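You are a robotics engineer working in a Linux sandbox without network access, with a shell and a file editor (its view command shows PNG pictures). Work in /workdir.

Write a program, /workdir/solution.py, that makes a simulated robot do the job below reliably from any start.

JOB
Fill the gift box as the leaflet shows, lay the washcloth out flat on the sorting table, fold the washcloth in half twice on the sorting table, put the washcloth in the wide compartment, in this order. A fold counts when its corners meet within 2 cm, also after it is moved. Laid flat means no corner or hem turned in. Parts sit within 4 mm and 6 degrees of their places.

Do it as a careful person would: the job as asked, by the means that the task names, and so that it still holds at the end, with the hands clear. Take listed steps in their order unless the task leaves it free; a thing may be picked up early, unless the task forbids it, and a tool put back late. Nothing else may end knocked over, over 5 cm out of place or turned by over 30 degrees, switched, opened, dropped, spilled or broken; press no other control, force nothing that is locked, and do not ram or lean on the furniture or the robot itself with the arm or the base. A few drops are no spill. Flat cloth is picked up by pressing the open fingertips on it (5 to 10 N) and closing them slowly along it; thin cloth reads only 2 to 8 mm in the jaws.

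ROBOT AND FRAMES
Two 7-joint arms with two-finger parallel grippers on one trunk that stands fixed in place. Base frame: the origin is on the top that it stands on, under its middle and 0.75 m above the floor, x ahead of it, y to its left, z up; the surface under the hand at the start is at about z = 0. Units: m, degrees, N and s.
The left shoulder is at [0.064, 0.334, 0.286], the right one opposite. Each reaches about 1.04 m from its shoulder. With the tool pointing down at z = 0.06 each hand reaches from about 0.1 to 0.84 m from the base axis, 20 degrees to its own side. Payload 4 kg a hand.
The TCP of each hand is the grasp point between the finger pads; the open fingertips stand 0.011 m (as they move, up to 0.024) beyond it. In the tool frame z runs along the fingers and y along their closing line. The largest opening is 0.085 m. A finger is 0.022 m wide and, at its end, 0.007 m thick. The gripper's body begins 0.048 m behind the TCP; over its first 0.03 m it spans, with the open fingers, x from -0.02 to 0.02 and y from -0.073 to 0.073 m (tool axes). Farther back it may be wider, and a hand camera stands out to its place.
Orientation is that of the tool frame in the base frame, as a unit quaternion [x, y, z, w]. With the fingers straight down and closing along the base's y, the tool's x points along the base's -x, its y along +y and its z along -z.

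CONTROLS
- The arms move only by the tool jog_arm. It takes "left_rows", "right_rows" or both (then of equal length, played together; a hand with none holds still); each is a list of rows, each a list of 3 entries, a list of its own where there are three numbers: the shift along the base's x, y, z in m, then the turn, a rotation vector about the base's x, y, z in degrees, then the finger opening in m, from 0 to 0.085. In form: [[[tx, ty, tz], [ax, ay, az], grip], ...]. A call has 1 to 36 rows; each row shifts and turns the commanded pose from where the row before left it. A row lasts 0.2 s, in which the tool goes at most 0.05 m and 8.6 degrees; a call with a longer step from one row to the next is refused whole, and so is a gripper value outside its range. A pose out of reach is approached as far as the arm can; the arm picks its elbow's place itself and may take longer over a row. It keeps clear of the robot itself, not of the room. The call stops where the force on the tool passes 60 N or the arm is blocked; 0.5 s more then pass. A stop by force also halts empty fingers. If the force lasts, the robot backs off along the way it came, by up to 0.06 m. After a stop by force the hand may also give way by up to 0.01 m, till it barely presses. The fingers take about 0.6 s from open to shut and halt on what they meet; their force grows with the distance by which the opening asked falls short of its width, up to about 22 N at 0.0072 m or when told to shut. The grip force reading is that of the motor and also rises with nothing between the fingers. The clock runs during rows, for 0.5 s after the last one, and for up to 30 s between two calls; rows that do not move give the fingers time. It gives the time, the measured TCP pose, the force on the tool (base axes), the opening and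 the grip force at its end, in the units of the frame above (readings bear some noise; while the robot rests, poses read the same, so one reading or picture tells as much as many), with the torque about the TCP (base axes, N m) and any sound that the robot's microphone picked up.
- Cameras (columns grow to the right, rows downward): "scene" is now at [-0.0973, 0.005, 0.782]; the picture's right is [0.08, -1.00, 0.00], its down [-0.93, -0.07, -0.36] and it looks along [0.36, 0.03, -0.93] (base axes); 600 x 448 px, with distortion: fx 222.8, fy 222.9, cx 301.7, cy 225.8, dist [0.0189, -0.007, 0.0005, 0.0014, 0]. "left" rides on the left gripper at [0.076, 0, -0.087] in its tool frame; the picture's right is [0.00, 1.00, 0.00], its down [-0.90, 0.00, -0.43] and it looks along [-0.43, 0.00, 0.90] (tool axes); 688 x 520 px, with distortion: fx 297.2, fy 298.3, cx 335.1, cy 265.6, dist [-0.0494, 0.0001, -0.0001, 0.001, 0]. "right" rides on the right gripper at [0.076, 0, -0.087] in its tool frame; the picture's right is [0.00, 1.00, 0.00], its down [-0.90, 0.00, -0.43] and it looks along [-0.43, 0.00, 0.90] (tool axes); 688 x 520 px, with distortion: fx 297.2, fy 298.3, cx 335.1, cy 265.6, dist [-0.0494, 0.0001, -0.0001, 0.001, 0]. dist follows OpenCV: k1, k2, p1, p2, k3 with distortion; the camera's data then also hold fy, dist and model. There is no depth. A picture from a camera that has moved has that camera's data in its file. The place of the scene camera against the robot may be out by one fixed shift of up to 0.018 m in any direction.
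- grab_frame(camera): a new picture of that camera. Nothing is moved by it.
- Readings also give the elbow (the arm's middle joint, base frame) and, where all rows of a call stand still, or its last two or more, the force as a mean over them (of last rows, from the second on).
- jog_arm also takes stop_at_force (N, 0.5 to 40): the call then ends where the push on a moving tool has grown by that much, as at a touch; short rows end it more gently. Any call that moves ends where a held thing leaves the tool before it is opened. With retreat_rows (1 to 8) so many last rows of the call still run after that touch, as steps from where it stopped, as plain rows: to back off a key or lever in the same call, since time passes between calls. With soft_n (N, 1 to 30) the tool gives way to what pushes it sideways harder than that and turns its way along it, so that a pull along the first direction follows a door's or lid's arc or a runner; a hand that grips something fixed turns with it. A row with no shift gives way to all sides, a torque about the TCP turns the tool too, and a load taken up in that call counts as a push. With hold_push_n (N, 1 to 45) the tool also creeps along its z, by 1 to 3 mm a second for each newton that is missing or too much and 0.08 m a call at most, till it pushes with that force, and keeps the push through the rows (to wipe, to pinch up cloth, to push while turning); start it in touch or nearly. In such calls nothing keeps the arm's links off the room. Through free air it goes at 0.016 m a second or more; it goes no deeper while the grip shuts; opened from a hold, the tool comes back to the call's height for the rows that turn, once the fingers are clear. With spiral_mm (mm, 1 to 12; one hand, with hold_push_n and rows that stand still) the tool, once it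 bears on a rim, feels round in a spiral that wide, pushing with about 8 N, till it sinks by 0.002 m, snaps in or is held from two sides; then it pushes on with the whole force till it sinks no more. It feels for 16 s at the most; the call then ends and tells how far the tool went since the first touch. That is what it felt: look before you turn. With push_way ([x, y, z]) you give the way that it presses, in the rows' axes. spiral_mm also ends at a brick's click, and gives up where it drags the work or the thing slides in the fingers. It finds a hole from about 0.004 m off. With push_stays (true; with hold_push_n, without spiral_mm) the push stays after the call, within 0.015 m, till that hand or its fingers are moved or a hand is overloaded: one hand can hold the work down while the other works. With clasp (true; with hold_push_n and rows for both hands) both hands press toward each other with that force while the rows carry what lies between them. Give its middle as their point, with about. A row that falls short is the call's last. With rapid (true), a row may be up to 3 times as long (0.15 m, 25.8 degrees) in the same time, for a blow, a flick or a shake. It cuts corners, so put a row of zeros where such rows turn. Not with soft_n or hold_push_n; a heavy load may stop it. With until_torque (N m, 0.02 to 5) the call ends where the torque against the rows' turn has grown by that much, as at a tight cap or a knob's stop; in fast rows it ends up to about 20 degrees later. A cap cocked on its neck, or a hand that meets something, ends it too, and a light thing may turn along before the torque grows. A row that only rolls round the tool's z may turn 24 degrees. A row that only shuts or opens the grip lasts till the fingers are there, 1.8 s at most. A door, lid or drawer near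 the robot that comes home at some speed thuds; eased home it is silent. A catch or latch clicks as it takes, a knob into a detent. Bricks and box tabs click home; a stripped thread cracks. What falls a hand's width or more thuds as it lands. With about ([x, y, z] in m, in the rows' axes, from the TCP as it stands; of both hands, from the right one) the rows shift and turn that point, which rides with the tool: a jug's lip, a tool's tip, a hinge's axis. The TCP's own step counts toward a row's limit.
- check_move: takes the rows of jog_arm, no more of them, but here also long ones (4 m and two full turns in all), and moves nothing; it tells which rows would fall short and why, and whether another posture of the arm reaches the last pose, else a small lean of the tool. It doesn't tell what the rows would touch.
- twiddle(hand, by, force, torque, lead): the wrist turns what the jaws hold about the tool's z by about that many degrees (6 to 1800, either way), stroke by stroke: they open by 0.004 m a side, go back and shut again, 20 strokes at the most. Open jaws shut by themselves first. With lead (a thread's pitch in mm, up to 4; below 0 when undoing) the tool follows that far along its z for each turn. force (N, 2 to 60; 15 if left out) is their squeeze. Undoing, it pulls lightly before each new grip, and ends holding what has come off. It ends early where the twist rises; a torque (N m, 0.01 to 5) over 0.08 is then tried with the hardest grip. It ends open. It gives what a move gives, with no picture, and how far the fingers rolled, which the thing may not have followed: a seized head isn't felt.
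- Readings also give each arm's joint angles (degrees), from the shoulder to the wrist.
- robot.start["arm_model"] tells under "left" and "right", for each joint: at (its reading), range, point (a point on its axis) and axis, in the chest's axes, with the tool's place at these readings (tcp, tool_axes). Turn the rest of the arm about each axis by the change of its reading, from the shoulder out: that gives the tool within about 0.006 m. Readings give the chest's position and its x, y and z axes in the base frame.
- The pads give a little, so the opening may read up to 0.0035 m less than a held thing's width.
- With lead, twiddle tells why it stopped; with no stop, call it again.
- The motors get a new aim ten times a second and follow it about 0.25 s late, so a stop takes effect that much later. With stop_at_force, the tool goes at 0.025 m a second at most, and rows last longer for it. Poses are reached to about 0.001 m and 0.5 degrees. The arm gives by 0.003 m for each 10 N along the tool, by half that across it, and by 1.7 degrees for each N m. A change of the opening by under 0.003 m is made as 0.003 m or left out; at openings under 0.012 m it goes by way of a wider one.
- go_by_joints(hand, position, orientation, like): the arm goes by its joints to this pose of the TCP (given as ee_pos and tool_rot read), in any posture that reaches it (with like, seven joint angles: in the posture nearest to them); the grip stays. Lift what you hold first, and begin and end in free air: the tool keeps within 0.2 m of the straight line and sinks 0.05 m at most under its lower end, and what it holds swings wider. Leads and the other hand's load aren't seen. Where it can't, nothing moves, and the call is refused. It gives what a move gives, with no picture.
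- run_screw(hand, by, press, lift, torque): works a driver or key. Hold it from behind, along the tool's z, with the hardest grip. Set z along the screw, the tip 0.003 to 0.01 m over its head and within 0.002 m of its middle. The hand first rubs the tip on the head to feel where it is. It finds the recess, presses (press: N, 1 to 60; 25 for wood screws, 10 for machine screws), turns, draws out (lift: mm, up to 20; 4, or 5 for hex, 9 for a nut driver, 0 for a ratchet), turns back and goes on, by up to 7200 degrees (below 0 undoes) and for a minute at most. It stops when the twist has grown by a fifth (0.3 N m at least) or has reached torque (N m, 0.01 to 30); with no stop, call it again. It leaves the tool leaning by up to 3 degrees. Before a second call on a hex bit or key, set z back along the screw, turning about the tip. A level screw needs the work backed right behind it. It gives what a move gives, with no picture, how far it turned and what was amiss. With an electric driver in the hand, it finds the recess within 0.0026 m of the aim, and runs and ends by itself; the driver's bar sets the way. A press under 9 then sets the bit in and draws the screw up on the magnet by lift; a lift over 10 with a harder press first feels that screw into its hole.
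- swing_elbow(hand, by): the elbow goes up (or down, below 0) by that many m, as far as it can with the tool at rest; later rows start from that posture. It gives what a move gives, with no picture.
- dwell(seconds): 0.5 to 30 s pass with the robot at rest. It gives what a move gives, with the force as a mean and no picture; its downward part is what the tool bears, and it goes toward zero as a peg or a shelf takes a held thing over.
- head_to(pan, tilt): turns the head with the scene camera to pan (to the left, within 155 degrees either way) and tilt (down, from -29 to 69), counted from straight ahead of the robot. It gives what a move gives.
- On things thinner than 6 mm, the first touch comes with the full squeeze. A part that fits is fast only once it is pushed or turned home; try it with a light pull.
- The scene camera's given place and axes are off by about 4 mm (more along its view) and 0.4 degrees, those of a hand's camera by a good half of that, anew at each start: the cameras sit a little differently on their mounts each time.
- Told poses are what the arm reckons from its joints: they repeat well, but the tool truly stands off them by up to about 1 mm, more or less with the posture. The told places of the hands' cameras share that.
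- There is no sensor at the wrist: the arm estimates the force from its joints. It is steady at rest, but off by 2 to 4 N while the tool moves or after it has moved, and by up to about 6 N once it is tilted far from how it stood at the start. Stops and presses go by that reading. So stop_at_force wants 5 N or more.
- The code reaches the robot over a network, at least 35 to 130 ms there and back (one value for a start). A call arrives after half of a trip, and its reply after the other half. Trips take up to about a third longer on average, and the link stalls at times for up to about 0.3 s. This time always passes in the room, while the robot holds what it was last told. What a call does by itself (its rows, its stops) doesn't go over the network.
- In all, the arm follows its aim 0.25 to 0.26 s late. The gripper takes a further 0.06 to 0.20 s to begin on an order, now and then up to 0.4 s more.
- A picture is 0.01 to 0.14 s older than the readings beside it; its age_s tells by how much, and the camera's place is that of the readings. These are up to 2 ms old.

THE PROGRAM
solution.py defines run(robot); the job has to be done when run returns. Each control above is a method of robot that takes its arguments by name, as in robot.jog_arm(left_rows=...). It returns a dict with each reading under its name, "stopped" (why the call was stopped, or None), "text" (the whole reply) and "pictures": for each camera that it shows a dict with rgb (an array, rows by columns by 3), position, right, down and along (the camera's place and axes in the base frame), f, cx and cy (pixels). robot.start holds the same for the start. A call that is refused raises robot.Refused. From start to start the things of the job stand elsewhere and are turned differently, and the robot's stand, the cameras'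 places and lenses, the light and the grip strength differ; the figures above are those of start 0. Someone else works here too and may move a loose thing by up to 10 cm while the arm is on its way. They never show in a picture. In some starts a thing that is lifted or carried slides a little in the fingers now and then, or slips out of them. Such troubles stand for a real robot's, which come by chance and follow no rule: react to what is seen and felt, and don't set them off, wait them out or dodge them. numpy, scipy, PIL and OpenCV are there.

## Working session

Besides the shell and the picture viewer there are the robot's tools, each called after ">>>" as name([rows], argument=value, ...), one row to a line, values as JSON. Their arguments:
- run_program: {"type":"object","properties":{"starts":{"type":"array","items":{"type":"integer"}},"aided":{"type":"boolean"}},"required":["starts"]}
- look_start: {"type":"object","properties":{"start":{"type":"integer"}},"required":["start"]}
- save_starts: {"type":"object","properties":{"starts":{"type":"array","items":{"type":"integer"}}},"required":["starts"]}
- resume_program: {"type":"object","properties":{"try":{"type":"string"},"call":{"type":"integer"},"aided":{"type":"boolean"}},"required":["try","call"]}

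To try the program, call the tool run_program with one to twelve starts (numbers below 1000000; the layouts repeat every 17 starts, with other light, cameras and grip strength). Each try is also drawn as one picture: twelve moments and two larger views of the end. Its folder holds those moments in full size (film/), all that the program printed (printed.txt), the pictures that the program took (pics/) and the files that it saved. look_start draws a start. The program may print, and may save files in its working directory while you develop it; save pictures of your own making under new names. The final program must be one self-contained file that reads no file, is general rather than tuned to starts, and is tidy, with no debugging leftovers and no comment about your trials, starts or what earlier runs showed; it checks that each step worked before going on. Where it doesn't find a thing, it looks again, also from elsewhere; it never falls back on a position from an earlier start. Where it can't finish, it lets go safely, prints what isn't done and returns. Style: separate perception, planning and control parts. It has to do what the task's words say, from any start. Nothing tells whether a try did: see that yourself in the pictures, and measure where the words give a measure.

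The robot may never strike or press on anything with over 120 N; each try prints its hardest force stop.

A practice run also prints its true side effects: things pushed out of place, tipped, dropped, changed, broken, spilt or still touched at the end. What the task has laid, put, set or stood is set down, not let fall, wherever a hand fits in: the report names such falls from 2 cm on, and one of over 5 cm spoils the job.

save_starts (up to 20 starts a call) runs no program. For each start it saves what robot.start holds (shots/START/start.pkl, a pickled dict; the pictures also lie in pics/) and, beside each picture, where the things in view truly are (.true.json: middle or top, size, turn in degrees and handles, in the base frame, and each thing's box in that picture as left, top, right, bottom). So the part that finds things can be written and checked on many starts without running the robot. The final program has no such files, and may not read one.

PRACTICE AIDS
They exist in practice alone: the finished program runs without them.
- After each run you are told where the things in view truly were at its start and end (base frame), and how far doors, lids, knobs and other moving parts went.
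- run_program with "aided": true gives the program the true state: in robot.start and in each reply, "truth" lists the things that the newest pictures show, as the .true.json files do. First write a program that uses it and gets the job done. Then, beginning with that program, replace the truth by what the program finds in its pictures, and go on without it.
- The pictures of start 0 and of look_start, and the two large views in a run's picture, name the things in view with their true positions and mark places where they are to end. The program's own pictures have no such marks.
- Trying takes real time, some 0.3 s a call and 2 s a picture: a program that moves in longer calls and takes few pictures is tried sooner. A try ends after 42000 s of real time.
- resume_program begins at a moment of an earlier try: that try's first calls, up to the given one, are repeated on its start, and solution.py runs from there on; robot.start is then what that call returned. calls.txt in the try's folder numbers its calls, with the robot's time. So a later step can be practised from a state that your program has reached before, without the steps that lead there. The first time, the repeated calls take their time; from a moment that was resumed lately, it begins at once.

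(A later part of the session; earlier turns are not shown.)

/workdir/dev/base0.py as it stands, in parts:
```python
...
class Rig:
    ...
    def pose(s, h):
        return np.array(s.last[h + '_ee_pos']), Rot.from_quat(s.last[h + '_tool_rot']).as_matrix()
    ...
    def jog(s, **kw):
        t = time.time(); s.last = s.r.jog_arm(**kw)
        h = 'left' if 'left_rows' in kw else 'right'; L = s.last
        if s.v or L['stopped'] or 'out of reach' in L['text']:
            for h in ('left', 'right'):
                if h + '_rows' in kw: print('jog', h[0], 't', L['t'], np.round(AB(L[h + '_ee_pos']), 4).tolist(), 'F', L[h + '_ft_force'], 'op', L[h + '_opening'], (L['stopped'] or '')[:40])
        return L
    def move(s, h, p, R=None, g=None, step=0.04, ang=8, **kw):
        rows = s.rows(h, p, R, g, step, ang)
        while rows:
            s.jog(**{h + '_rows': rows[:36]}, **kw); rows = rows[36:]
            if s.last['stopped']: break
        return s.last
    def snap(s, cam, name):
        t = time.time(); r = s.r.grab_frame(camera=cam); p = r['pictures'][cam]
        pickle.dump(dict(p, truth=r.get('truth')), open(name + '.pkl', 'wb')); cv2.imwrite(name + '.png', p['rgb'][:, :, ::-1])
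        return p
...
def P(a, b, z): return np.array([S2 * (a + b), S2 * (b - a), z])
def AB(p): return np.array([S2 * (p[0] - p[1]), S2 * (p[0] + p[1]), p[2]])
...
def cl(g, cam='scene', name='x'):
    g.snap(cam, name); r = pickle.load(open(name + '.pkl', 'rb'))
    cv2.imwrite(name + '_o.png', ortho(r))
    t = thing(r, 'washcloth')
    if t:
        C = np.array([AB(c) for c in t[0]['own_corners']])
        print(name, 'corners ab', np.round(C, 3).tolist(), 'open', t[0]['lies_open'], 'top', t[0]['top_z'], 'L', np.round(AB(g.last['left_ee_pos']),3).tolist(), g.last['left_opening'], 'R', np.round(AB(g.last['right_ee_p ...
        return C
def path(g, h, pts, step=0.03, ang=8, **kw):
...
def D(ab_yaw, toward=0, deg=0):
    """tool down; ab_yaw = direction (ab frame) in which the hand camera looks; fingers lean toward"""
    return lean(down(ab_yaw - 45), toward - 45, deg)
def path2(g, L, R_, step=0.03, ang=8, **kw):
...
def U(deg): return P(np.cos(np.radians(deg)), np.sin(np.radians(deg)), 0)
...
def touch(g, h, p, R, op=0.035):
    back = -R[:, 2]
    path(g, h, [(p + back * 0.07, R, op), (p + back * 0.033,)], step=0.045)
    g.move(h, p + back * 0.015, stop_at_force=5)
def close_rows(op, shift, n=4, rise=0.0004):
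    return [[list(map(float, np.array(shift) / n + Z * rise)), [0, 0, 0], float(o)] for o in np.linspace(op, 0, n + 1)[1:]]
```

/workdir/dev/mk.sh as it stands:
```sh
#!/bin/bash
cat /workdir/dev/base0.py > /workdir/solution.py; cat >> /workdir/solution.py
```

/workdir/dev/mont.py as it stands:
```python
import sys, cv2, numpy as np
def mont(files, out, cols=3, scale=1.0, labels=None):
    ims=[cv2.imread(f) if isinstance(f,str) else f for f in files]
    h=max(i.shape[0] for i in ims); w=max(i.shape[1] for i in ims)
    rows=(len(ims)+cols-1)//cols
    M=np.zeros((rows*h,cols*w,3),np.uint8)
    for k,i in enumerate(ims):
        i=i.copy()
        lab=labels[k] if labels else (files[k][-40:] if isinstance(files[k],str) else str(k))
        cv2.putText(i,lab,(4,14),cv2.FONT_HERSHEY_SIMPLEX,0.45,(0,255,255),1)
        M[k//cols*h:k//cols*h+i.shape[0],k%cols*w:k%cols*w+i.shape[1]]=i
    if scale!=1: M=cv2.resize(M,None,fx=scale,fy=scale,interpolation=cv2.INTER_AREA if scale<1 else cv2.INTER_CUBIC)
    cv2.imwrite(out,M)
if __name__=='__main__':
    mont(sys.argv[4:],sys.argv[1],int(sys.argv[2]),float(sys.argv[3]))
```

View /workdir/tmp/m.png

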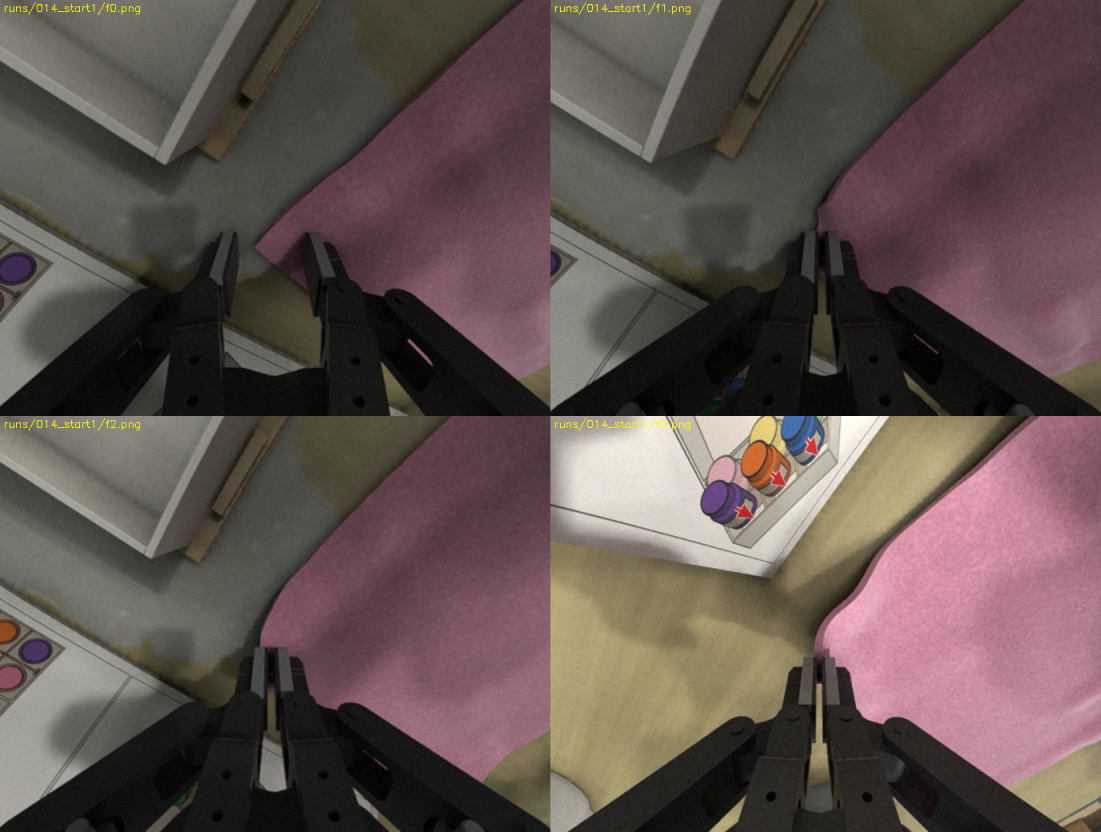

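```bash
cd /workdir; tail -2 runs/014_start1/calls.txt; dev/mk.sh <<'E'
def run(robot):
    g = Rig(robot); g.v = 0; g.g = dict(left=0, right=0)
    pl, pr = g.pose('left')[0], g.pose('right')[0]
    w = np.linalg.norm(pl - pr) / 2; ac = 0.245
    def both(b, z, yaw, ww=w, lr=0):
        return (P(ac - ww, b, z), D(225 - yaw)), (P(ac + ww, b, z), D(135 + yaw, -115, lr))
    def go(*pts, **kw): path2(g, [p[0] for p in pts], [p[1] for p in pts], **kw)
    go(both(0.14, 0.10, 15), both(0.165, 0.15, 45, w + 0.003), both(0.175, 0.165, 45, w + 0.003))
    cl(g, 'right', 'f0')
    go(both(0.13, 0.15, 60, w + 0.003))
    cl(g, 'right', 'f1'); cl(g, 'left', 'f2'); cl(g, 'scene', 'f3')
E
```

```text
57 95.4 s grab_frame
58 95.5 s grab_frame
```

>>> resume_program(try="014_start1", call=58, aided=true)

```text
start 1: the program ran to its end; ended at 101 s after 6 calls; force stops 0; side effects: face cloth is still touched; picture: runs/015_start1/film.png
truly, at the start (base frame, m): long strip middle [0.566, -0.481, 0.028], turned -45.0 degrees; short strip middle [0.495, -0.552, 0.028], turned -45.0 degrees; short strip middle [0.53, -0.516, 0.028], turned -45.0 degrees; pink jar middle [0.453, -0.598, 0.04], turned -7.0 degrees; yellow jar middle [0.435, -0.718, 0.04], turned 44.0 degrees; green jar middle [0.4, -0.544, 0.04], turned -32.0 degrees; purple jar middle [0.346, -0.598, 0.04], turned -107.0 degrees; orange jar middle [0.539, -0.651, 0.04], turned -29.0 degrees; blue jar middle [0.4, -0.651, 0.04], turned -82.0 degrees; washcloth middle [0.146, -0.148, 0.02], its own corners [[0.178, -0.186, 0.003], [0.156, -0.073, 0.005], [0.041, -0.063, 0.007], [0.149, -0.263, 0.003]], 34% lying open; sorting table top [0.362, -0.189, 0.0], turned -45.0 degrees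; wide compartment top [0.365, -0.381, 0.01], turned -45.0 degrees; gift leaflet middle [0.466, -0.081, 0.133], turned -48.0 degrees; gift board middle [0.407, -0.499, 0.01], turned -45.0 degrees; gift box middle [0.327, -0.419, 0.031], turned -45.0 degrees; teal t-shirt middle [0.606, -0.788, 0.037], its own corners (two of the hem, then the upper outer ends) [[0.662, -0.845, 0.002], [0.602, -0.801, 0.001], [0.638, -0.688, 0.001], [0.586, -0.885, 0.001]], the middle of its top edge [0.556, -0.72, 0.005], 19% lying open
truly, at the end (base frame, m): long strip middle [0.566, -0.481, 0.028], turned -45.0 degrees; short strip middle [0.495, -0.552, 0.028], turned -45.0 degrees; short strip middle [0.53, -0.516, 0.028], turned -45.0 degrees; pink jar middle [0.453, -0.598, 0.04], turned -7.0 degrees; green jar middle [0.4, -0.544, 0.04], turned -32.0 degrees; purple jar middle [0.346, -0.598, 0.04], turned -107.0 degrees; orange jar middle [0.539, -0.651, 0.04], turned -29.0 degrees; blue jar middle [0.4, -0.651, 0.04], turned -82.0 degrees; washcloth middle [0.244, -0.104, 0.034], its own corners [[0.347, -0.161, 0.125], [0.269, -0.267, 0.003], [0.079, -0.083, 0.007], [0.184, 0.0, 0.128]], 58% lying open; sorting table top [0.362, -0.189, 0.0], turned -45.0 degrees; wide compartment top [0.365, -0.381, 0.01], turned -45.0 degrees; gift leaflet middle [0.466, -0.081, 0.133], turned -48.0 degrees; gift box middle [0.327, -0.419, 0.031], turned -45.0 degrees; gift board middle [0.407, -0.499, 0.01], turned -45.0 degrees
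f0 corners ab [[0.359, 0.175, 0.14], [0.379, 0.001, 0.003], [0.115, -0.003, 0.007], [0.132, 0.175, 0.142]] open 0.74 top 0.148 L [0.132, 0.175, 0.165] 0.0023 R [0.358, 0.175, 0.165] 0.0031
f1 corners ab [[0.359, 0.132, 0.125], [0.379, 0.001, 0.003], [0.115, -0.003, 0.007], [0.13, 0.13, 0.128]] open 0.58 top 0.133 L [0.131, 0.129, 0.15] 0.0023 R [0.358, 0.13, 0.15] 0.0031
f2 corners ab [[0.359, 0.132, 0.125], [0.379, 0.001, 0.003], [0.115, -0.003, 0.007], [0.13, 0.129, 0.128]] open 0.59 top 0.133 L [0.131, 0.129, 0.15] 0.0023 R [0.358, 0.13, 0.15] 0.0031
f3 corners ab [[0.359, 0.132, 0.125], [0.379, 0.001, 0.003], [0.115, -0.003, 0.007], [0.13, 0.13, 0.128]] open 0.58 top 0.133 L [0.131, 0.129, 0.15] 0.0023 R [0.358, 0.13, 0.15] 0.0031
```

```bash
cd /workdir; python3 dev/mont.py tmp/m.png 2 0.8 runs/015_start1/f[0-3].png
```

```text
(no output)
```

View /workdir/tmp/m.png

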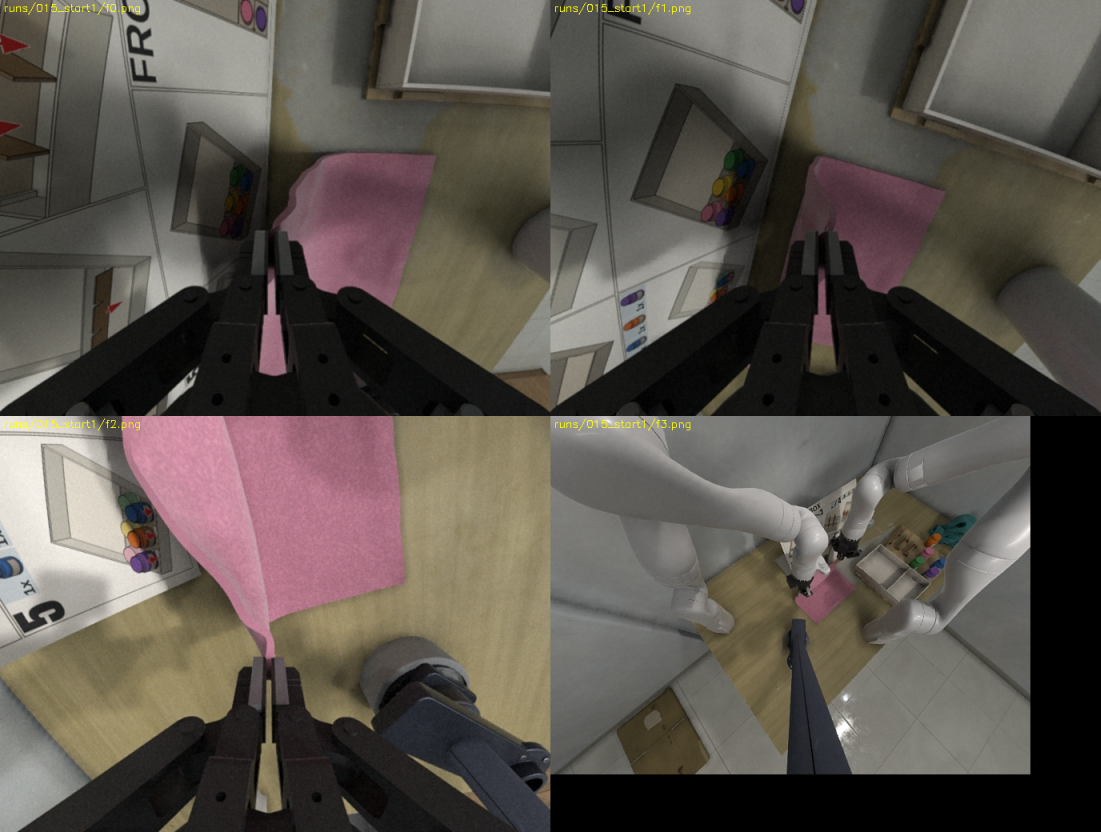

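```bash
cd /workdir; dev/mk.sh <<'E'
def run(robot):
    g = Rig(robot); g.v = 0; g.g = dict(left=0, right=0)
    SW, SE = P(0.115, -0.003, 0), P(0.379, 0.001, 0)
    tl, tr = SW + P(0.018, 0.018, 0), SE + P(-0.018, 0.018, 0)
    def both(db, z, yaw, lr=0, op=None):
        return (tl + P(0, db, z), D(225 - yaw), op), (tr + P(0, db, z), D(135 + yaw, -115, lr), op)
    def go(*pts, **kw): path2(g, [p[0] for p in pts], [p[1] for p in pts], **kw)
    go(both(0.07, 0.11, 75, 4), both(0.02, 0.06, 90, 10), both(0.0, 0.036, 90, 10), step=0.02)
    cl(g, 'right', 'f0'); cl(g, 'left', 'f1')
    go(both(0, 0.036, 90, 10, 0.02))
    cl(g, 'right', 'f2'); cl(g, 'left', 'f3')
    go(both(0, 0.1, 90, 10, 0.03), both(0.05, 0.2, 90, 10, 0.06))
    cl(g, 'right', 'f4'); cl(g, 'left', 'f5')
E
```

```text
(no output)
```

>>> resume_program(try="015_start1", call=64, aided=true)

```text
start 1: the program ran to its end; ended at 108 s after 9 calls; force stops 0; side effects: none; picture: runs/016_start1/film.png
truly, at the start (base frame, m): long strip middle [0.566, -0.481, 0.028], turned -45.0 degrees; short strip middle [0.495, -0.552, 0.028], turned -45.0 degrees; short strip middle [0.53, -0.516, 0.028], turned -45.0 degrees; pink jar middle [0.453, -0.598, 0.04], turned -7.0 degrees; yellow jar middle [0.435, -0.718, 0.04], turned 44.0 degrees; green jar middle [0.4, -0.544, 0.04], turned -32.0 degrees; purple jar middle [0.346, -0.598, 0.04], turned -107.0 degrees; orange jar middle [0.539, -0.651, 0.04], turned -29.0 degrees; blue jar middle [0.4, -0.651, 0.04], turned -82.0 degrees; washcloth middle [0.146, -0.148, 0.02], its own corners [[0.178, -0.186, 0.003], [0.156, -0.073, 0.005], [0.041, -0.063, 0.007], [0.149, -0.263, 0.003]], 34% lying open; sorting table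 top [0.362, -0.189, 0.0], turned -45.0 degrees; wide compartment top [0.365, -0.381, 0.01], turned -45.0 degrees; gift leaflet middle [0.466, -0.081, 0.133], turned -48.0 degrees; gift board middle [0.407, -0.499, 0.01], turned -45.0 degrees; gift box middle [0.327, -0.419, 0.031], turned -45.0 degrees; teal t-shirt middle [0.606, -0.788, 0.037], its own corners (two of the hem, then the upper outer ends) [[0.662, -0.845, 0.002], [0.602, -0.801, 0.001], [0.638, -0.688, 0.001], [0.586, -0.885, 0.001]], the middle of its top edge [0.556, -0.72, 0.005], 19% lying open
truly, at the end (base frame, m): long strip middle [0.566, -0.481, 0.028], turned -45.0 degrees; short strip middle [0.495, -0.552, 0.028], turned -45.0 degrees; short strip middle [0.53, -0.516, 0.028], turned -45.0 degrees; pink jar middle [0.453, -0.598, 0.04], turned -7.0 degrees; yellow jar middle [0.435, -0.718, 0.04], turned 44.0 degrees; green jar middle [0.4, -0.544, 0.04], turned -32.0 degrees; purple jar middle [0.346, -0.598, 0.04], turned -107.0 degrees; orange jar middle [0.539, -0.651, 0.04], turned -29.0 degrees; blue jar middle [0.4, -0.651, 0.04], turned -82.0 degrees; washcloth middle [0.22, -0.129, 0.007], its own corners [[0.264, -0.26, 0.019], [0.268, -0.268, 0.003], [0.078, -0.084, 0.007], [0.092, -0.084, 0.018]], 52% lying open; sorting table top [0.362, -0.189, 0.0], turned -45.0 degrees; wide compartment top [0.365, -0.381, 0.01], turned -45.0 degrees; gift leaflet middle [0.466, -0.081, 0.133], turned -48.0 degrees; gift box middle [0.327, -0.419, 0.031], turned -45.0 degrees; gift board middle [0.407, -0.499, 0.01], turned -45.0 degrees
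f0 corners ab [[0.359, 0.017, 0.011], [0.379, -0.001, 0.003], [0.115, -0.004, 0.007], [0.132, 0.016, 0.014]] open 0.5 top 0.023 L [0.134, 0.015, 0.037] 0.0023 R [0.36, 0.019, 0.036] 0.0031
f1 corners ab [[0.359, 0.017, 0.011], [0.379, -0.001, 0.003], [0.115, -0.004, 0.007], [0.132, 0.016, 0.014]] open 0.5 top 0.023 L [0.134, 0.015, 0.037] 0.0023 R [0.36, 0.019, 0.036] 0.0031
f2 corners ab [[0.366, 0.012, 0.02], [0.379, 0.0, 0.003], [0.115, -0.004, 0.007], [0.127, 0.011, 0.02]] open 0.52 top 0.021 L [0.134, 0.015, 0.036] 0.0203 R [0.362, 0.019, 0.036] 0.0199
f3 corners ab [[0.366, 0.012, 0.02], [0.379, 0.0, 0.003], [0.115, -0.004, 0.007], [0.127, 0.011, 0.02]] open 0.52 top 0.021 L [0.134, 0.015, 0.036] 0.0203 R [0.362, 0.019, 0.036] 0.0199
f4 corners ab [[0.371, 0.003, 0.019], [0.379, 0.0, 0.003], [0.115, -0.004, 0.007], [0.124, 0.006, 0.018]] open 0.52 top 0.021 L [0.133, 0.065, 0.2] 0.0605 R [0.36, 0.069, 0.2] 0.0601
f5 corners ab [[0.371, 0.003, 0.019], [0.379, 0.0, 0.003], [0.115, -0.004, 0.007], [0.124, 0.006, 0.018]] open 0.52 top 0.021 L [0.133, 0.065, 0.2] 0.0605 R [0.36, 0.069, 0.2] 0.0601
```

```bash
cd /workdir; python3 dev/mont.py tmp/m.png 3 0.75 runs/016_start1/f[024135].png
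```

```text
(no output)
```

View /workdir/tmp/m.png

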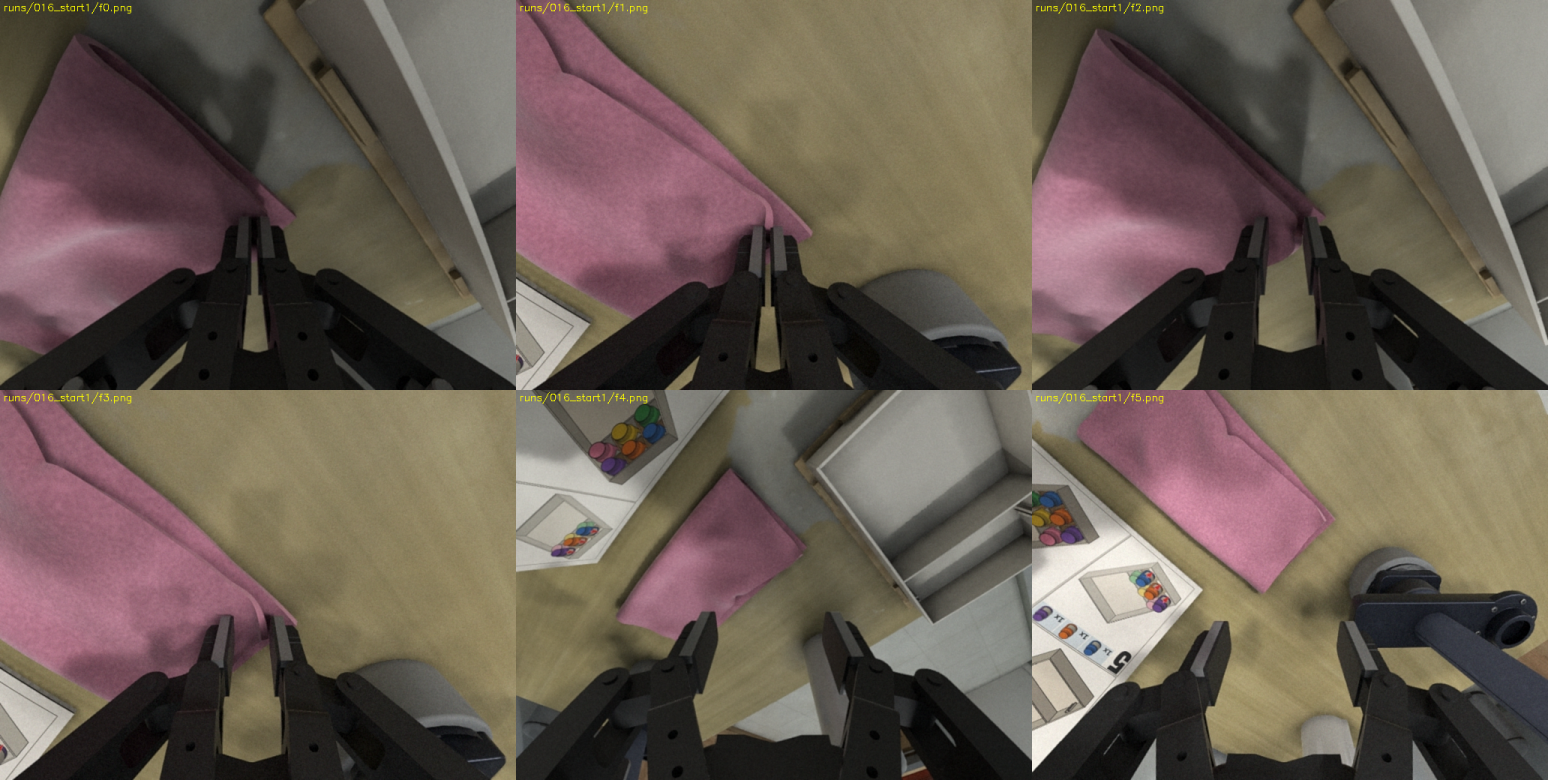

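```bash
cd /workdir; dev/mk.sh <<'E'
def run(robot):
    g = Rig(robot); g.v = 0
    path(g, 'right', [(P(0.62, -0.05, 0.3), D(180))], step=0.045)
    E = P(0.378, 0.055, 0); R = D(90); inn = U(180)
    path(g, 'left', [(P(0.25, 0.06, 0.2), R)], step=0.045); cl(g, 'left', 'f0')
    touch(g, 'left', E + inn * 0.006, R)
    g.jog(left_rows=close_rows(0.035, inn * 0.0175)); g.g['left'] = 0
    cl(g, 'left', 'f1')
    p = g.pose('left')[0]
    path(g, 'left', [(p + P(0, 0, 0.04),), (P(0.35, 0.055, 0.15),)], step=0.025); C = cl(g, 'left', 'f2'); g.snap('right', 'f3')
    a = C[2][0] + 0.018
    path(g, 'left', [(P(a + 0.115, 0.055, 0.145),), (P(a + 0.03, 0.055, 0.07),), (P(a, 0.055, 0.042),)], step=0.02); cl(g, 'left', 'f4')
    path(g, 'left', [(P(a, 0.055, 0.042), None, 0.03), (P(a, 0.055, 0.1),), (P(a + 0.04, 0.055, 0.2), None, 0.06)]); cl(g, 'left', 'f5')
E
```

```text
(no output)
```

>>> resume_program(try="016_start1", call=73, aided=true)

```text
start 1: the program ran to its end; ended at 125 s after 14 calls; force stops 0; side effects: none; picture: runs/017_start1/film.png
truly, at the start (base frame, m): long strip middle [0.566, -0.481, 0.028], turned -45.0 degrees; short strip middle [0.495, -0.552, 0.028], turned -45.0 degrees; short strip middle [0.53, -0.516, 0.028], turned -45.0 degrees; pink jar middle [0.453, -0.598, 0.04], turned -7.0 degrees; yellow jar middle [0.435, -0.718, 0.04], turned 44.0 degrees; green jar middle [0.4, -0.544, 0.04], turned -32.0 degrees; purple jar middle [0.346, -0.598, 0.04], turned -107.0 degrees; orange jar middle [0.539, -0.651, 0.04], turned -29.0 degrees; blue jar middle [0.4, -0.651, 0.04], turned -82.0 degrees; washcloth middle [0.146, -0.148, 0.02], its own corners [[0.178, -0.186, 0.003], [0.156, -0.073, 0.005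], [0.041, -0.063, 0.007], [0.149, -0.263, 0.003]], 34% lying open; sorting table top [0.362, -0.189, 0.0], turned -45.0 degrees; wide compartment top [0.365, -0.381, 0.01], turned -45.0 degrees; gift leaflet middle [0.466, -0.081, 0.133], turned -48.0 degrees; gift board middle [0.407, -0.499, 0.01], turned -45.0 degrees; gift box middle [0.327, -0.419, 0.031], turned -45.0 degrees; teal t-shirt middle [0.606, -0.788, 0.037], its own corners (two of the hem, then the upper outer ends) [[0.662, -0.845, 0.002], [0.602, -0.801, 0.001], [0.638, -0.688, 0.001], [0.586, -0.885, 0.001]], the middle of its top edge [0.556, -0.72, 0.005], 19% lying open
truly, at the end (base frame, m): long strip middle [0.566, -0.481, 0.028], turned -45.0 degrees; short strip middle [0.495, -0.552, 0.028], turned -45.0 degrees; short strip middle [0.53, -0.516, 0.028], turned -45.0 degrees; pink jar middle [0.453, -0.598, 0.04], turned -7.0 degrees; yellow jar middle [0.435, -0.718, 0.04], turned 44.0 degrees; green jar middle [0.4, -0.544, 0.04], turned -32.0 degrees; purple jar middle [0.346, -0.598, 0.04], turned -107.0 degrees; orange jar middle [0.539, -0.651, 0.04], turned -29.0 degrees; blue jar middle [0.4, -0.651, 0.04], turned -82.0 degrees; washcloth middle [0.19, -0.111, 0.011], its own corners [[0.097, -0.094, 0.015], [0.162, -0.228, 0.005], [0.088, -0.084, 0.007], [0.103, -0.092, 0.01]], 35% lying open; sorting table top [0.362, -0.189, 0.0], turned -45.0 degrees; wide compartment top [0.365, -0.381, 0.01], turned -45.0 degrees; gift box middle [0.327, -0.419, 0.031], turned -45.0 degrees; gift board middle [0.407, -0.499, 0.01], turned -45.0 degrees; gift leaflet middle [0.466, -0.081, 0.133], turned -48.0 degrees
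f0 corners ab [[0.371, 0.003, 0.019], [0.379, 0.0, 0.003], [0.115, -0.004, 0.007], [0.124, 0.006, 0.018]] open 0.52 top 0.021 L [0.251, 0.06, 0.2] 0.0605 R [0.619, -0.049, 0.3] 0.0601
jog l t 115.6 [0.372, 0.0545, 0.0297] F [-1.3, 1.0, 1.1] op 0.0355 stopped in row 1 (left hand): the force 
f1 corners ab [[0.369, 0.006, 0.023], [0.38, 0.004, 0.003], [0.115, -0.004, 0.007], [0.124, 0.006, 0.018]] open 0.51 top 0.025 L [0.355, 0.055, 0.032] 0.0027 R [0.619, -0.049, 0.3] 0.0601
f2 corners ab [[0.348, 0.0, 0.131], [0.39, -0.018, 0.003], [0.127, 0.003, 0.007], [0.146, 0.009, 0.019]] open 0.46 top 0.139 L [0.349, 0.054, 0.149] 0.0027 R [0.619, -0.049, 0.3] 0.0601
f4 corners ab [[0.136, 0.001, 0.022], [0.276, -0.047, 0.005], [0.122, 0.003, 0.007], [0.139, 0.008, 0.015]] open 0.34 top 0.033 L [0.144, 0.055, 0.041] 0.0027 R [0.619, -0.049, 0.3] 0.0601
f5 corners ab [[0.135, 0.002, 0.015], [0.276, -0.047, 0.005], [0.122, 0.003, 0.007], [0.138, 0.008, 0.01]] open 0.35 top 0.034 L [0.186, 0.055, 0.201] 0.0608 R [0.619, -0.049, 0.3] 0.0601
```

```bash
cd /workdir; python3 dev/mont.py tmp/m.png 3 0.75 runs/017_start1/f[024135].png
```

```text
(no output)
```

View /workdir/tmp/m.png

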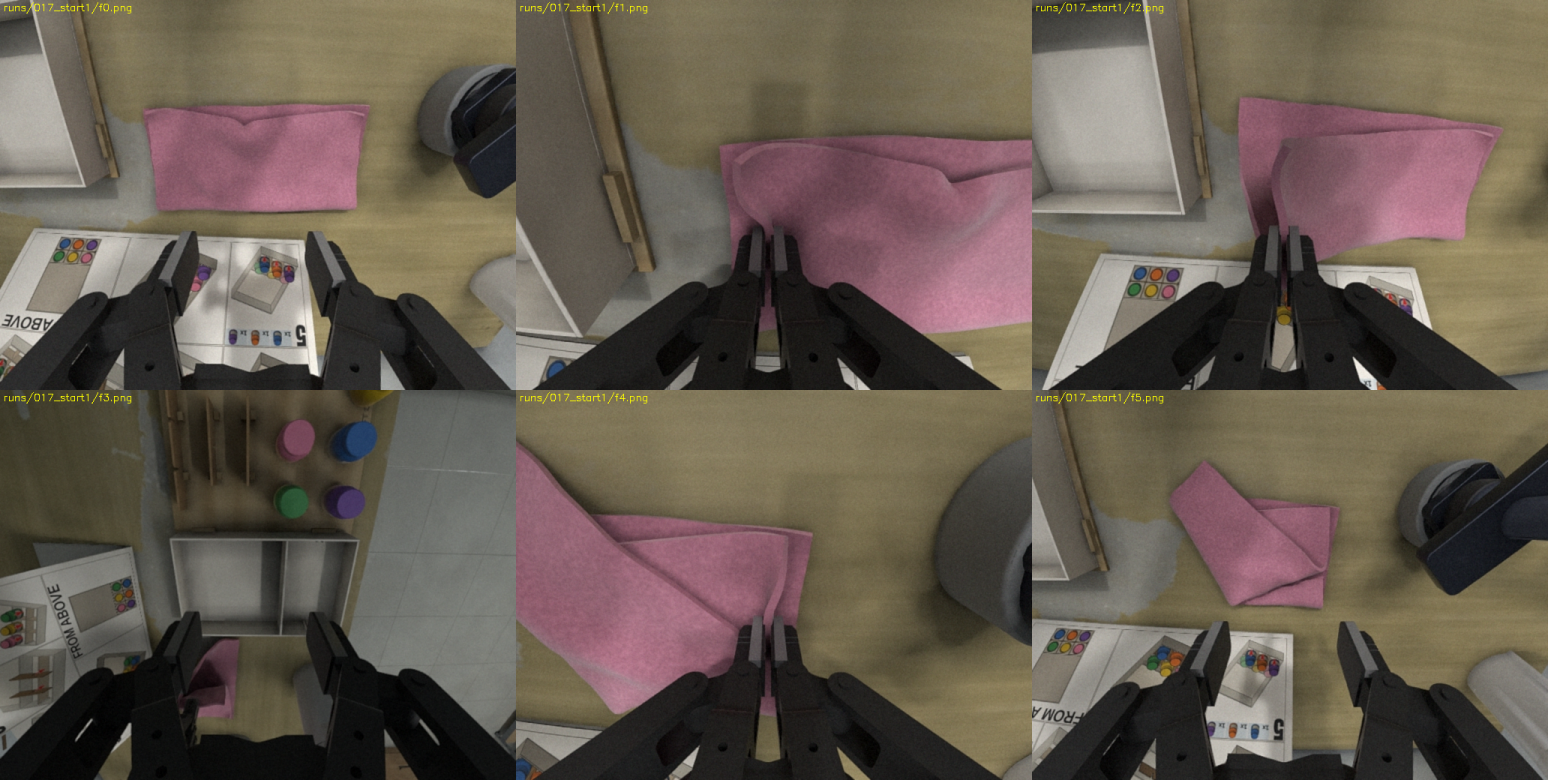

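```bash
cd /workdir; cat >> dev/base0.py <<'E'
def ext(w): return 0.024 - 0.013 * (w / 0.085) ** 2
def scoop(g, h, e, inn_deg, yaw, th, depth=0.024, op=0.035, n=5, force=5, sink=0.0):
    """e: edge point; inner finger pinned `depth` inside; the hand leans outward by th"""
    inn = U(inn_deg); R = D(yaw, inn_deg, th); z = R[:, 2]; y = R[:, 1] * np.sign(R[:, 1] @ inn)
    tcp = lambda w, tip: tip - z * ext(w) - y * w / 2
    tip = e + inn * depth
    path(g, h, [(tcp(op, tip + Z * 0.06), R, op), (tcp(op, tip + Z * 0.022),)], step=0.045)
    g.move(h, tcp(op, tip - Z * 0.005), stop_at_force=force)
    p = g.pose(h)[0]; tip = p + z * ext(op) + y * op / 2
    print('  inner tip z %.4f outer %.4f' % (tip[2], (tip - y * (op + 0.007))[2]), g.last[h + '_ft_force'])
    rows = []; ws = np.linspace(op, 0, n + 1)
    for w0, w1 in zip(ws, ws[1:]):
        rows.append([list(map(float, tcp(w1, tip) - tcp(w0, tip) - Z * sink / n)), [0, 0, 0], float(w1)])
    g.jog(**{h + '_rows': rows}); g.g[h] = 0
    print('  closed', g.last[h + '_opening'], g.last[h + '_ft_force'])
E
dev/mk.sh <<'E'
def run(robot):
    g = Rig(robot); g.v = 0
    path(g, 'right', [(P(0.62, -0.05, 0.3), D(180))], step=0.045)
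    path(g, 'left', [(P(0.25, 0.06, 0.2), D(90))], step=0.045)
    scoop(g, 'left', P(0.379, 0.05, 0), 180, 90, 14, depth=0.026, sink=0.002)
    cl(g, 'left', 'f0')
    p = g.pose('left')[0]
    path(g, 'left', [(p + P(0, 0, 0.04),), (P(0.35, 0.05, 0.15), D(90))], step=0.025); C = cl(g, 'left', 'f1')
E
```

```text
(no output)
```

>>> resume_program(try="016_start1", call=73, aided=true)

```text
start 1: the program ran to its end; ended at 119 s after 8 calls; force stops 0; side effects: face cloth is still touched; picture: runs/018_start1/film.png
truly, at the start (base frame, m): long strip middle [0.566, -0.481, 0.028], turned -45.0 degrees; short strip middle [0.495, -0.552, 0.028], turned -45.0 degrees; short strip middle [0.53, -0.516, 0.028], turned -45.0 degrees; pink jar middle [0.453, -0.598, 0.04], turned -7.0 degrees; yellow jar middle [0.435, -0.718, 0.04], turned 44.0 degrees; green jar middle [0.4, -0.544, 0.04], turned -32.0 degrees; purple jar middle [0.346, -0.598, 0.04], turned -107.0 degrees; orange jar middle [0.539, -0.651, 0.04], turned -29.0 degrees; blue jar middle [0.4, -0.651, 0.04], turned -82.0 degrees; washcloth middle [0.146, -0.148, 0.02], its own corners [[0.178, -0.186, 0.003], [0.156, -0.073, 0.005], [0.041, -0.063, 0.007], [0.149, -0.263, 0.003]], 34% lying open; sorting table top [0.362, -0.189, 0.0], turned -45.0 degrees; wide compartment top [0.365, -0.381, 0.01], turned -45.0 degrees; gift leaflet middle [0.466, -0.081, 0.133], turned -48.0 degrees; gift board middle [0.407, -0.499, 0.01], turned -45.0 degrees; gift box middle [0.327, -0.419, 0.031], turned -45.0 degrees; teal t-shirt middle [0.606, -0.788, 0.037], its own corners (two of the hem, then the upper outer ends) [[0.662, -0.845, 0.002], [0.602, -0.801, 0.001], [0.638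, -0.688, 0.001], [0.586, -0.885, 0.001]], the middle of its top edge [0.556, -0.72, 0.005], 19% lying open
truly, at the end (base frame, m): long strip middle [0.566, -0.481, 0.028], turned -45.0 degrees; short strip middle [0.495, -0.552, 0.028], turned -45.0 degrees; short strip middle [0.53, -0.516, 0.028], turned -45.0 degrees; pink jar middle [0.453, -0.598, 0.04], turned -8.0 degrees; yellow jar middle [0.435, -0.718, 0.04], turned 44.0 degrees; green jar middle [0.4, -0.544, 0.04], turned -33.0 degrees; purple jar middle [0.346, -0.598, 0.04], turned -108.0 degrees; orange jar middle [0.539, -0.651, 0.04], turned -29.0 degrees; blue jar middle [0.4, -0.651, 0.04], turned -83.0 degrees; washcloth middle [0.238, -0.153, 0.04], its own corners [[0.239, -0.235, 0.133], [0.251, -0.246, 0.131], [0.107, -0.118, 0.007], [0.121, -0.118, 0.018]], 40% lying open; sorting table top [0.362, -0.189, 0.0], turned -45.0 degrees; wide compartment top [0.365, -0.382, 0.01], turned -45.0 degrees; gift leaflet middle [0.466, -0.081, 0.133], turned -48.0 degrees; gift box middle [0.328, -0.42, 0.031], turned -45.0 degrees; gift board middle [0.407, -0.499, 0.01], turned -45.0 degrees
jog l t 115.5 [0.3749, 0.0496, 0.0282] F [-1.0, -0.1, 0.3] op 0.0355 stopped in row 1 (left hand): the force 
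  inner tip z 0.0113 outer 0.0011 [-1.0, -0.1, 0.3]
  closed 0.0039 [0.2, -0.4, 1.5]
f0 corners ab [[0.358, 0.003, 0.025], [0.368, 0.006, 0.017], [0.115, -0.004, 0.007], [0.124, 0.006, 0.018]] open 0.49 top 0.029 L [0.359, 0.049, 0.034] 0.0039 R [0.619, -0.049, 0.3] 0.0601
f1 corners ab [[0.334, 0.004, 0.133], [0.351, 0.004, 0.131], [0.159, -0.008, 0.007], [0.169, 0.002, 0.018]] open 0.4 top 0.136 L [0.35, 0.05, 0.149] 0.0035 R [0.619, -0.049, 0.3] 0.0601
```

```bash
cd /workdir; dev/mk.sh <<'E'
def run(robot):
    g = Rig(robot); g.v = 0; g.g['left'] = 0
    a = 0.159 + 0.014; b = 0.042
    path(g, 'left', [(P(a + 0.115, b, 0.14), D(90)), (P(a + 0.03, b, 0.07),), (P(a, b, 0.045),)], step=0.02); cl(g, 'left', 'f0')
    path(g, 'left', [(P(a, b, 0.045), None, 0.03),]); cl(g, 'left', 'f1')
    path(g, 'left', [(P(a, b, 0.1),), (P(a + 0.05, b + 0.02, 0.2), None, 0.06)]); cl(g, 'left', 'f2')
    path(g, 'left', [(P(a + 0.03, b + 0.06, 0.12), D(45, 45, -20), 0.08)]); cl(g, 'left', 'f3')
E
```

```text
(no output)
```

>>> resume_program(try="018_start1", call=81, aided=true)

```text
start 1: the program ran to its end; ended at 128 s after 8 calls; force stops 0; side effects: none; picture: runs/019_start1/film.png
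truly, at the start (base frame, m): long strip middle [0.566, -0.481, 0.028], turned -45.0 degrees; short strip middle [0.495, -0.552, 0.028], turned -45.0 degrees; short strip middle [0.53, -0.516, 0.028], turned -45.0 degrees; pink jar middle [0.453, -0.598, 0.04], turned -7.0 degrees; yellow jar middle [0.435, -0.718, 0.04], turned 44.0 degrees; green jar middle [0.4, -0.544, 0.04], turned -32.0 degrees; purple jar middle [0.346, -0.598, 0.04], turned -107.0 degrees; orange jar middle [0.539, -0.651, 0.04], turned -29.0 degrees; blue jar middle [0.4, -0.651, 0.04], turned -82.0 degrees; washcloth middle [0.146, -0.148, 0.02], its own corners [[0.178, -0.186, 0.003], [0.156, -0.073, 0.005], [0.041, -0.063, 0.007], [0.149, -0.263, 0.003]], 34% lying open; sorting table top [0.362, -0.189, 0.0], turned -45.0 degrees; wide compartment top [0.365, -0.381, 0.01], turned -45.0 degrees; gift leaflet middle [0.466, -0.081, 0.133], turned -48.0 degrees; gift board middle [0.407, -0.499, 0.01], turned -45.0 degrees; gift box middle [0.327, -0.419, 0.031], turned -45.0 degrees; teal t-shirt middle [0.606, -0.788, 0.037], its own corners (two of the hem, then the upper outer ends) [[0.662, -0.845, 0.002], [0.602, -0.801, 0.001], [0.638, -0.688, 0.001], [0.586, -0.885, 0.001]], the middle of its top edge [0.556, -0.72, 0.005], 19% lying open
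truly, at the end (base frame, m): long strip middle [0.566, -0.481, 0.028], turned -45.0 degrees; short strip middle [0.495, -0.552, 0.028], turned -45.0 degrees; short strip middle [0.53, -0.516, 0.028], turned -45.0 degrees; pink jar middle [0.453, -0.598, 0.04], turned -8.0 degrees; yellow jar middle [0.435, -0.718, 0.04], turned 44.0 degrees; green jar middle [0.4, -0.544, 0.04], turned -33.0 degrees; purple jar middle [0.346, -0.598, 0.04], turned -108.0 degrees; orange jar middle [0.539, -0.651, 0.04], turned -29.0 degrees; blue jar middle [0.4, -0.651, 0.04], turned -83.0 degrees; washcloth middle [0.196, -0.117, 0.013], its own corners [[0.107, -0.12, 0.015], [0.114, -0.129, 0.027], [0.102, -0.115, 0.006], [0.113, -0.115, 0.011]], 27% lying open; wide compartment top [0.365, -0.382, 0.01], turned -45.0 degrees; gift leaflet middle [0.466, -0.081, 0.133], turned -48.0 degrees; gift box middle [0.328, -0.42, 0.031], turned -45.0 degrees; gift board middle [0.407, -0.499, 0.01], turned -45.0 degrees
f0 corners ab [[0.163, -0.007, 0.023], [0.172, -0.002, 0.034], [0.153, -0.008, 0.005], [0.161, -0.001, 0.012]] open 0.26 top 0.053 L [0.174, 0.042, 0.045] 0.0035 R [0.62, -0.049, 0.3] 0.0601
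f1 corners ab [[0.161, -0.008, 0.017], [0.172, -0.008, 0.029], [0.153, -0.009, 0.006], [0.161, -0.001, 0.013]] open 0.27 top 0.046 L [0.172, 0.042, 0.045] 0.0296 R [0.62, -0.049, 0.3] 0.0601
f2 corners ab [[0.161, -0.009, 0.015], [0.172, -0.011, 0.027], [0.153, -0.009, 0.006], [0.161, -0.001, 0.011]] open 0.27 top 0.046 L [0.223, 0.062, 0.201] 0.0608 R [0.62, -0.049, 0.3] 0.0601
f3 corners ab [[0.161, -0.009, 0.015], [0.172, -0.011, 0.027], [0.153, -0.009, 0.006], [0.161, -0.001, 0.011]] open 0.27 top 0.046 L [0.203, 0.101, 0.12] 0.0807 R [0.62, -0.049, 0.3] 0.0601
```

```bash
cd /workdir; python3 dev/mont.py tmp/m.png 3 0.75 runs/018_start1/f[01].png runs/019_start1/f[0123].png
```

```text
(no output)
```

View /workdir/tmp/m.png

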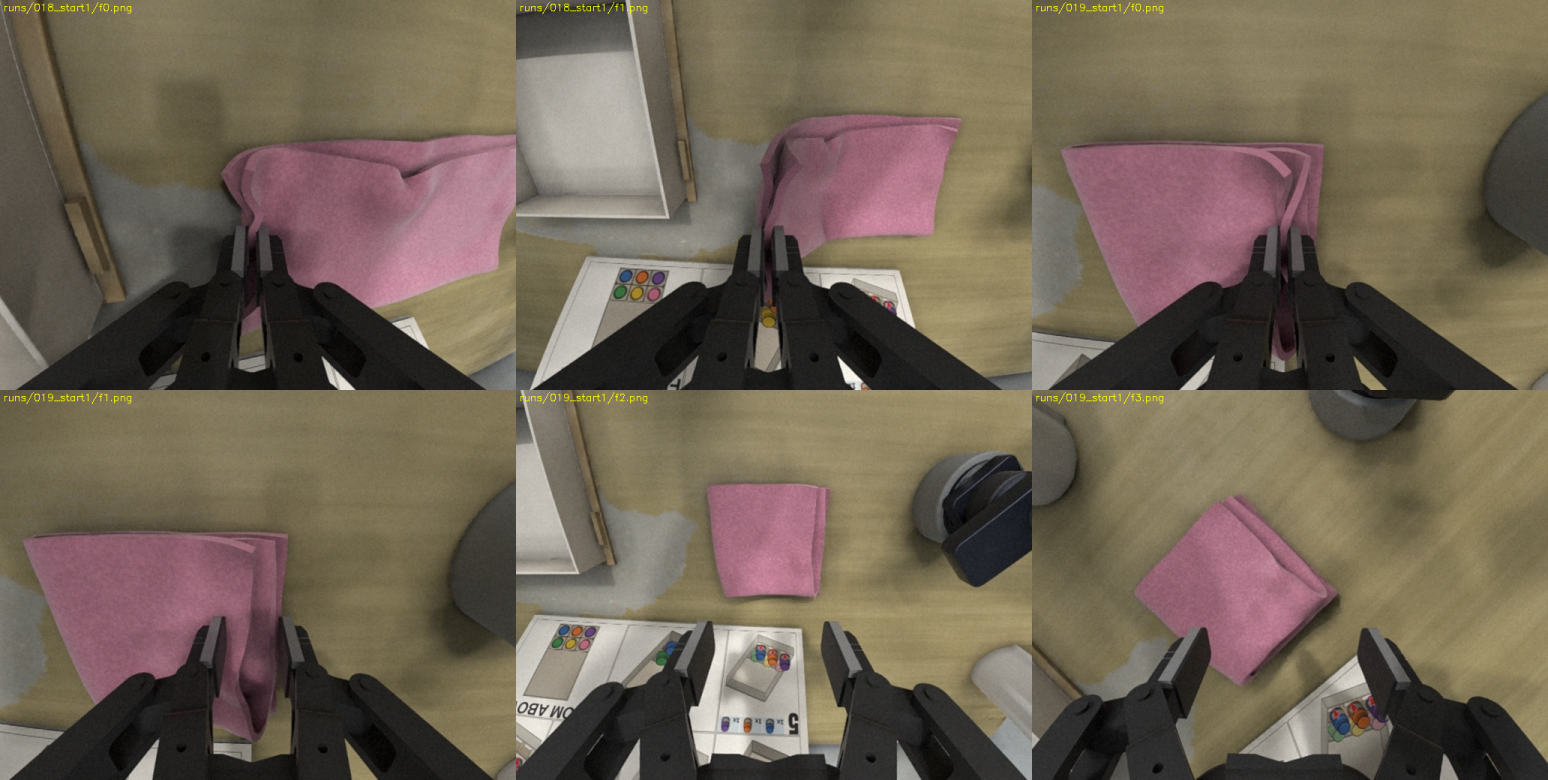

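```bash
cd /workdir; ls shots/0 shots/0/pics; python3 - <<'E'
import json,glob,numpy as np,sys
sys.path.insert(0,'dev')
from base0 import *
import cv2
ims=[]
for s in range(17):
    T={}
    for f in glob.glob(f'shots/{s}/pics/*.true.json'):
        j=json.load(open(f)); 
        for t in (j if isinstance(j,list) else j.get('things',j)): T.setdefault(t['name'],t)
    if s==0: print(T['gift leaflet'],T['sorting table'],T['gift board'])
    L=T['gift leaflet']; c=AB(L['middle']); y=np.radians(L['yaw_deg' if 'yaw_deg' in L else 'turn']+45) if False else None
    ang=[v for k,v in L.items() if 'turn' in k or 'yaw' in k][0]+45
    u=np.array([np.cos(np.radians(ang)),np.sin(np.radians(ang))]); n=np.array([-u[1],u[0]])
    f0=c[:2]-n*0.0965-u*0.21; f1=f0+u*0.42
    bx=AB(T['gift box']['middle'])
    print(s,'foot',f0.round(3),f1.round(3),'box wall a %.3f end b %.3f'%(bx[0]-0.089,bx[1]+0.1425),'cloth',AB(T['washcloth']['middle'])[:2].round(2))
E
```

```text
shots/0:
pics
start.pkl

shots/0/pics:
000_left.json
000_left.png
000_left.true.json
000_right.json
000_right.png
000_right.true.json
000_scene.json
000_scene.png
000_scene.true.json
{'name': 'gift leaflet', 'centre': [0.389, -0.051, 0.133], 'size': [0.42, 0.193, 0.265], 'yaw': -35.0, 'tilt': 0, 'foot_top_z': [0.0, 0.265], 'box': [267, 86, 372, 234]} {'name': 'sorting table', 'top': [0.362, -0.189, 0.0], 'size': [1.34, 0.715], 'yaw': -45.0} {'name': 'gift board', 'centre': [0.407, -0.499, 0.01], 'size': [0.42, 0.3, 0.02], 'yaw': -45.0, 'tilt': 0, 'foot_top_z': [0.0, 0.02], 'box': [370, 136, 497, 237]}Traceback (most recent call last):
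  File "<stdin>", line 12, in <module>
KeyError: 'middle'
```

```bash
cd /workdir; cat > dev/layouts.py <<'E'
import json,glob,numpy as np,sys
sys.path.insert(0,'/workdir/dev')
from base0 import AB
def truth(s):
    T={}
    for f in sorted(glob.glob(f'/workdir/shots/{s}/pics/*.true.json')):
        j=json.load(open(f))
        for t in (j if isinstance(j,list) else j.get('things',j)):
            T.setdefault(t['name'],[])
            if not any(o.get('centre')==t.get('centre') for o in T[t['name']]): T[t['name']].append(t)
    return T
def layout(s):
    T=truth(s); L=T['gift leaflet'][0]; c=AB(L['centre']); ang=np.radians(L['yaw']+45)
    u=np.array([np.cos(ang),np.sin(ang)]); n=np.array([-u[1],u[0]])
    f0=c[:2]-n*0.0965-u*0.21
    return dict(f0=f0,f1=f0+u*0.42,box=AB(T['gift box'][0]['centre'])[:2],cloth=AB(T['washcloth'][0]['centre'])[:2],T=T)
if __name__=='__main__':
  for s in range(17):
    l=layout(s); bx=l['box']
    print(s,'foot',l['f0'].round(3),l['f1'].round(3),'box wall a %.3f end b %.3f'%(bx[0]-0.089,bx[1]+0.1425),'cloth',l['cloth'].round(2))
E
python3 dev/layouts.py
```

```text
0 foot [0.121 0.108] [0.535 0.18 ] box wall a 0.439 end b 0.077 cloth [ 0.17 -0.05]
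1 foot [0.172 0.187] [0.591 0.165] box wall a 0.439 end b 0.077 cloth [ 0.21 -0.  ]
2 foot [0.096 0.192] [0.502 0.083] box wall a 0.439 end b 0.027 cloth [ 0.14 -0.06]
3 foot [0.142 0.185] [0.557 0.119] box wall a 0.389 end b 0.028 cloth [ 0.1  -0.15]
4 foot [0.089 0.198] [0.496 0.097] box wall a 0.389 end b 0.028 cloth [ 0.12 -0.11]
5 foot [0.123 0.114] [0.525 0.236] box wall a 0.439 end b 0.077 cloth [0.19 0.02]
6 foot [0.158 0.122] [0.575 0.173] box wall a 0.439 end b 0.078 cloth [ 0.22 -0.03]
7 foot [0.216 0.163] [0.627 0.25 ] box wall a 0.439 end b 0.078 cloth [ 0.19 -0.04]
8 foot [0.139 0.113] [0.551 0.193] box wall a 0.439 end b 0.077 cloth [ 0.13 -0.08]
9 foot [0.087 0.157] [0.506 0.127] box wall a 0.439 end b 0.078 cloth [0.19 0.02]
10 foot [0.139 0.205] [0.548 0.11 ] box wall a 0.439 end b 0.078 cloth [0.17 0.02]Traceback (most recent call last):
  File "/workdir/dev/layouts.py", line 19, in <module>
    l=layout(s); bx=l['box']
  File "/workdir/dev/layouts.py", line 16, in layout
    return dict(f0=f0,f1=f0+u*0.42,box=AB(T['gift box'][0]['centre'])[:2],cloth=AB(T['washcloth'][0]['centre'])[:2],T=T)
                                          ~^^^^^^^^^^^^
KeyError: 'gift box'
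```

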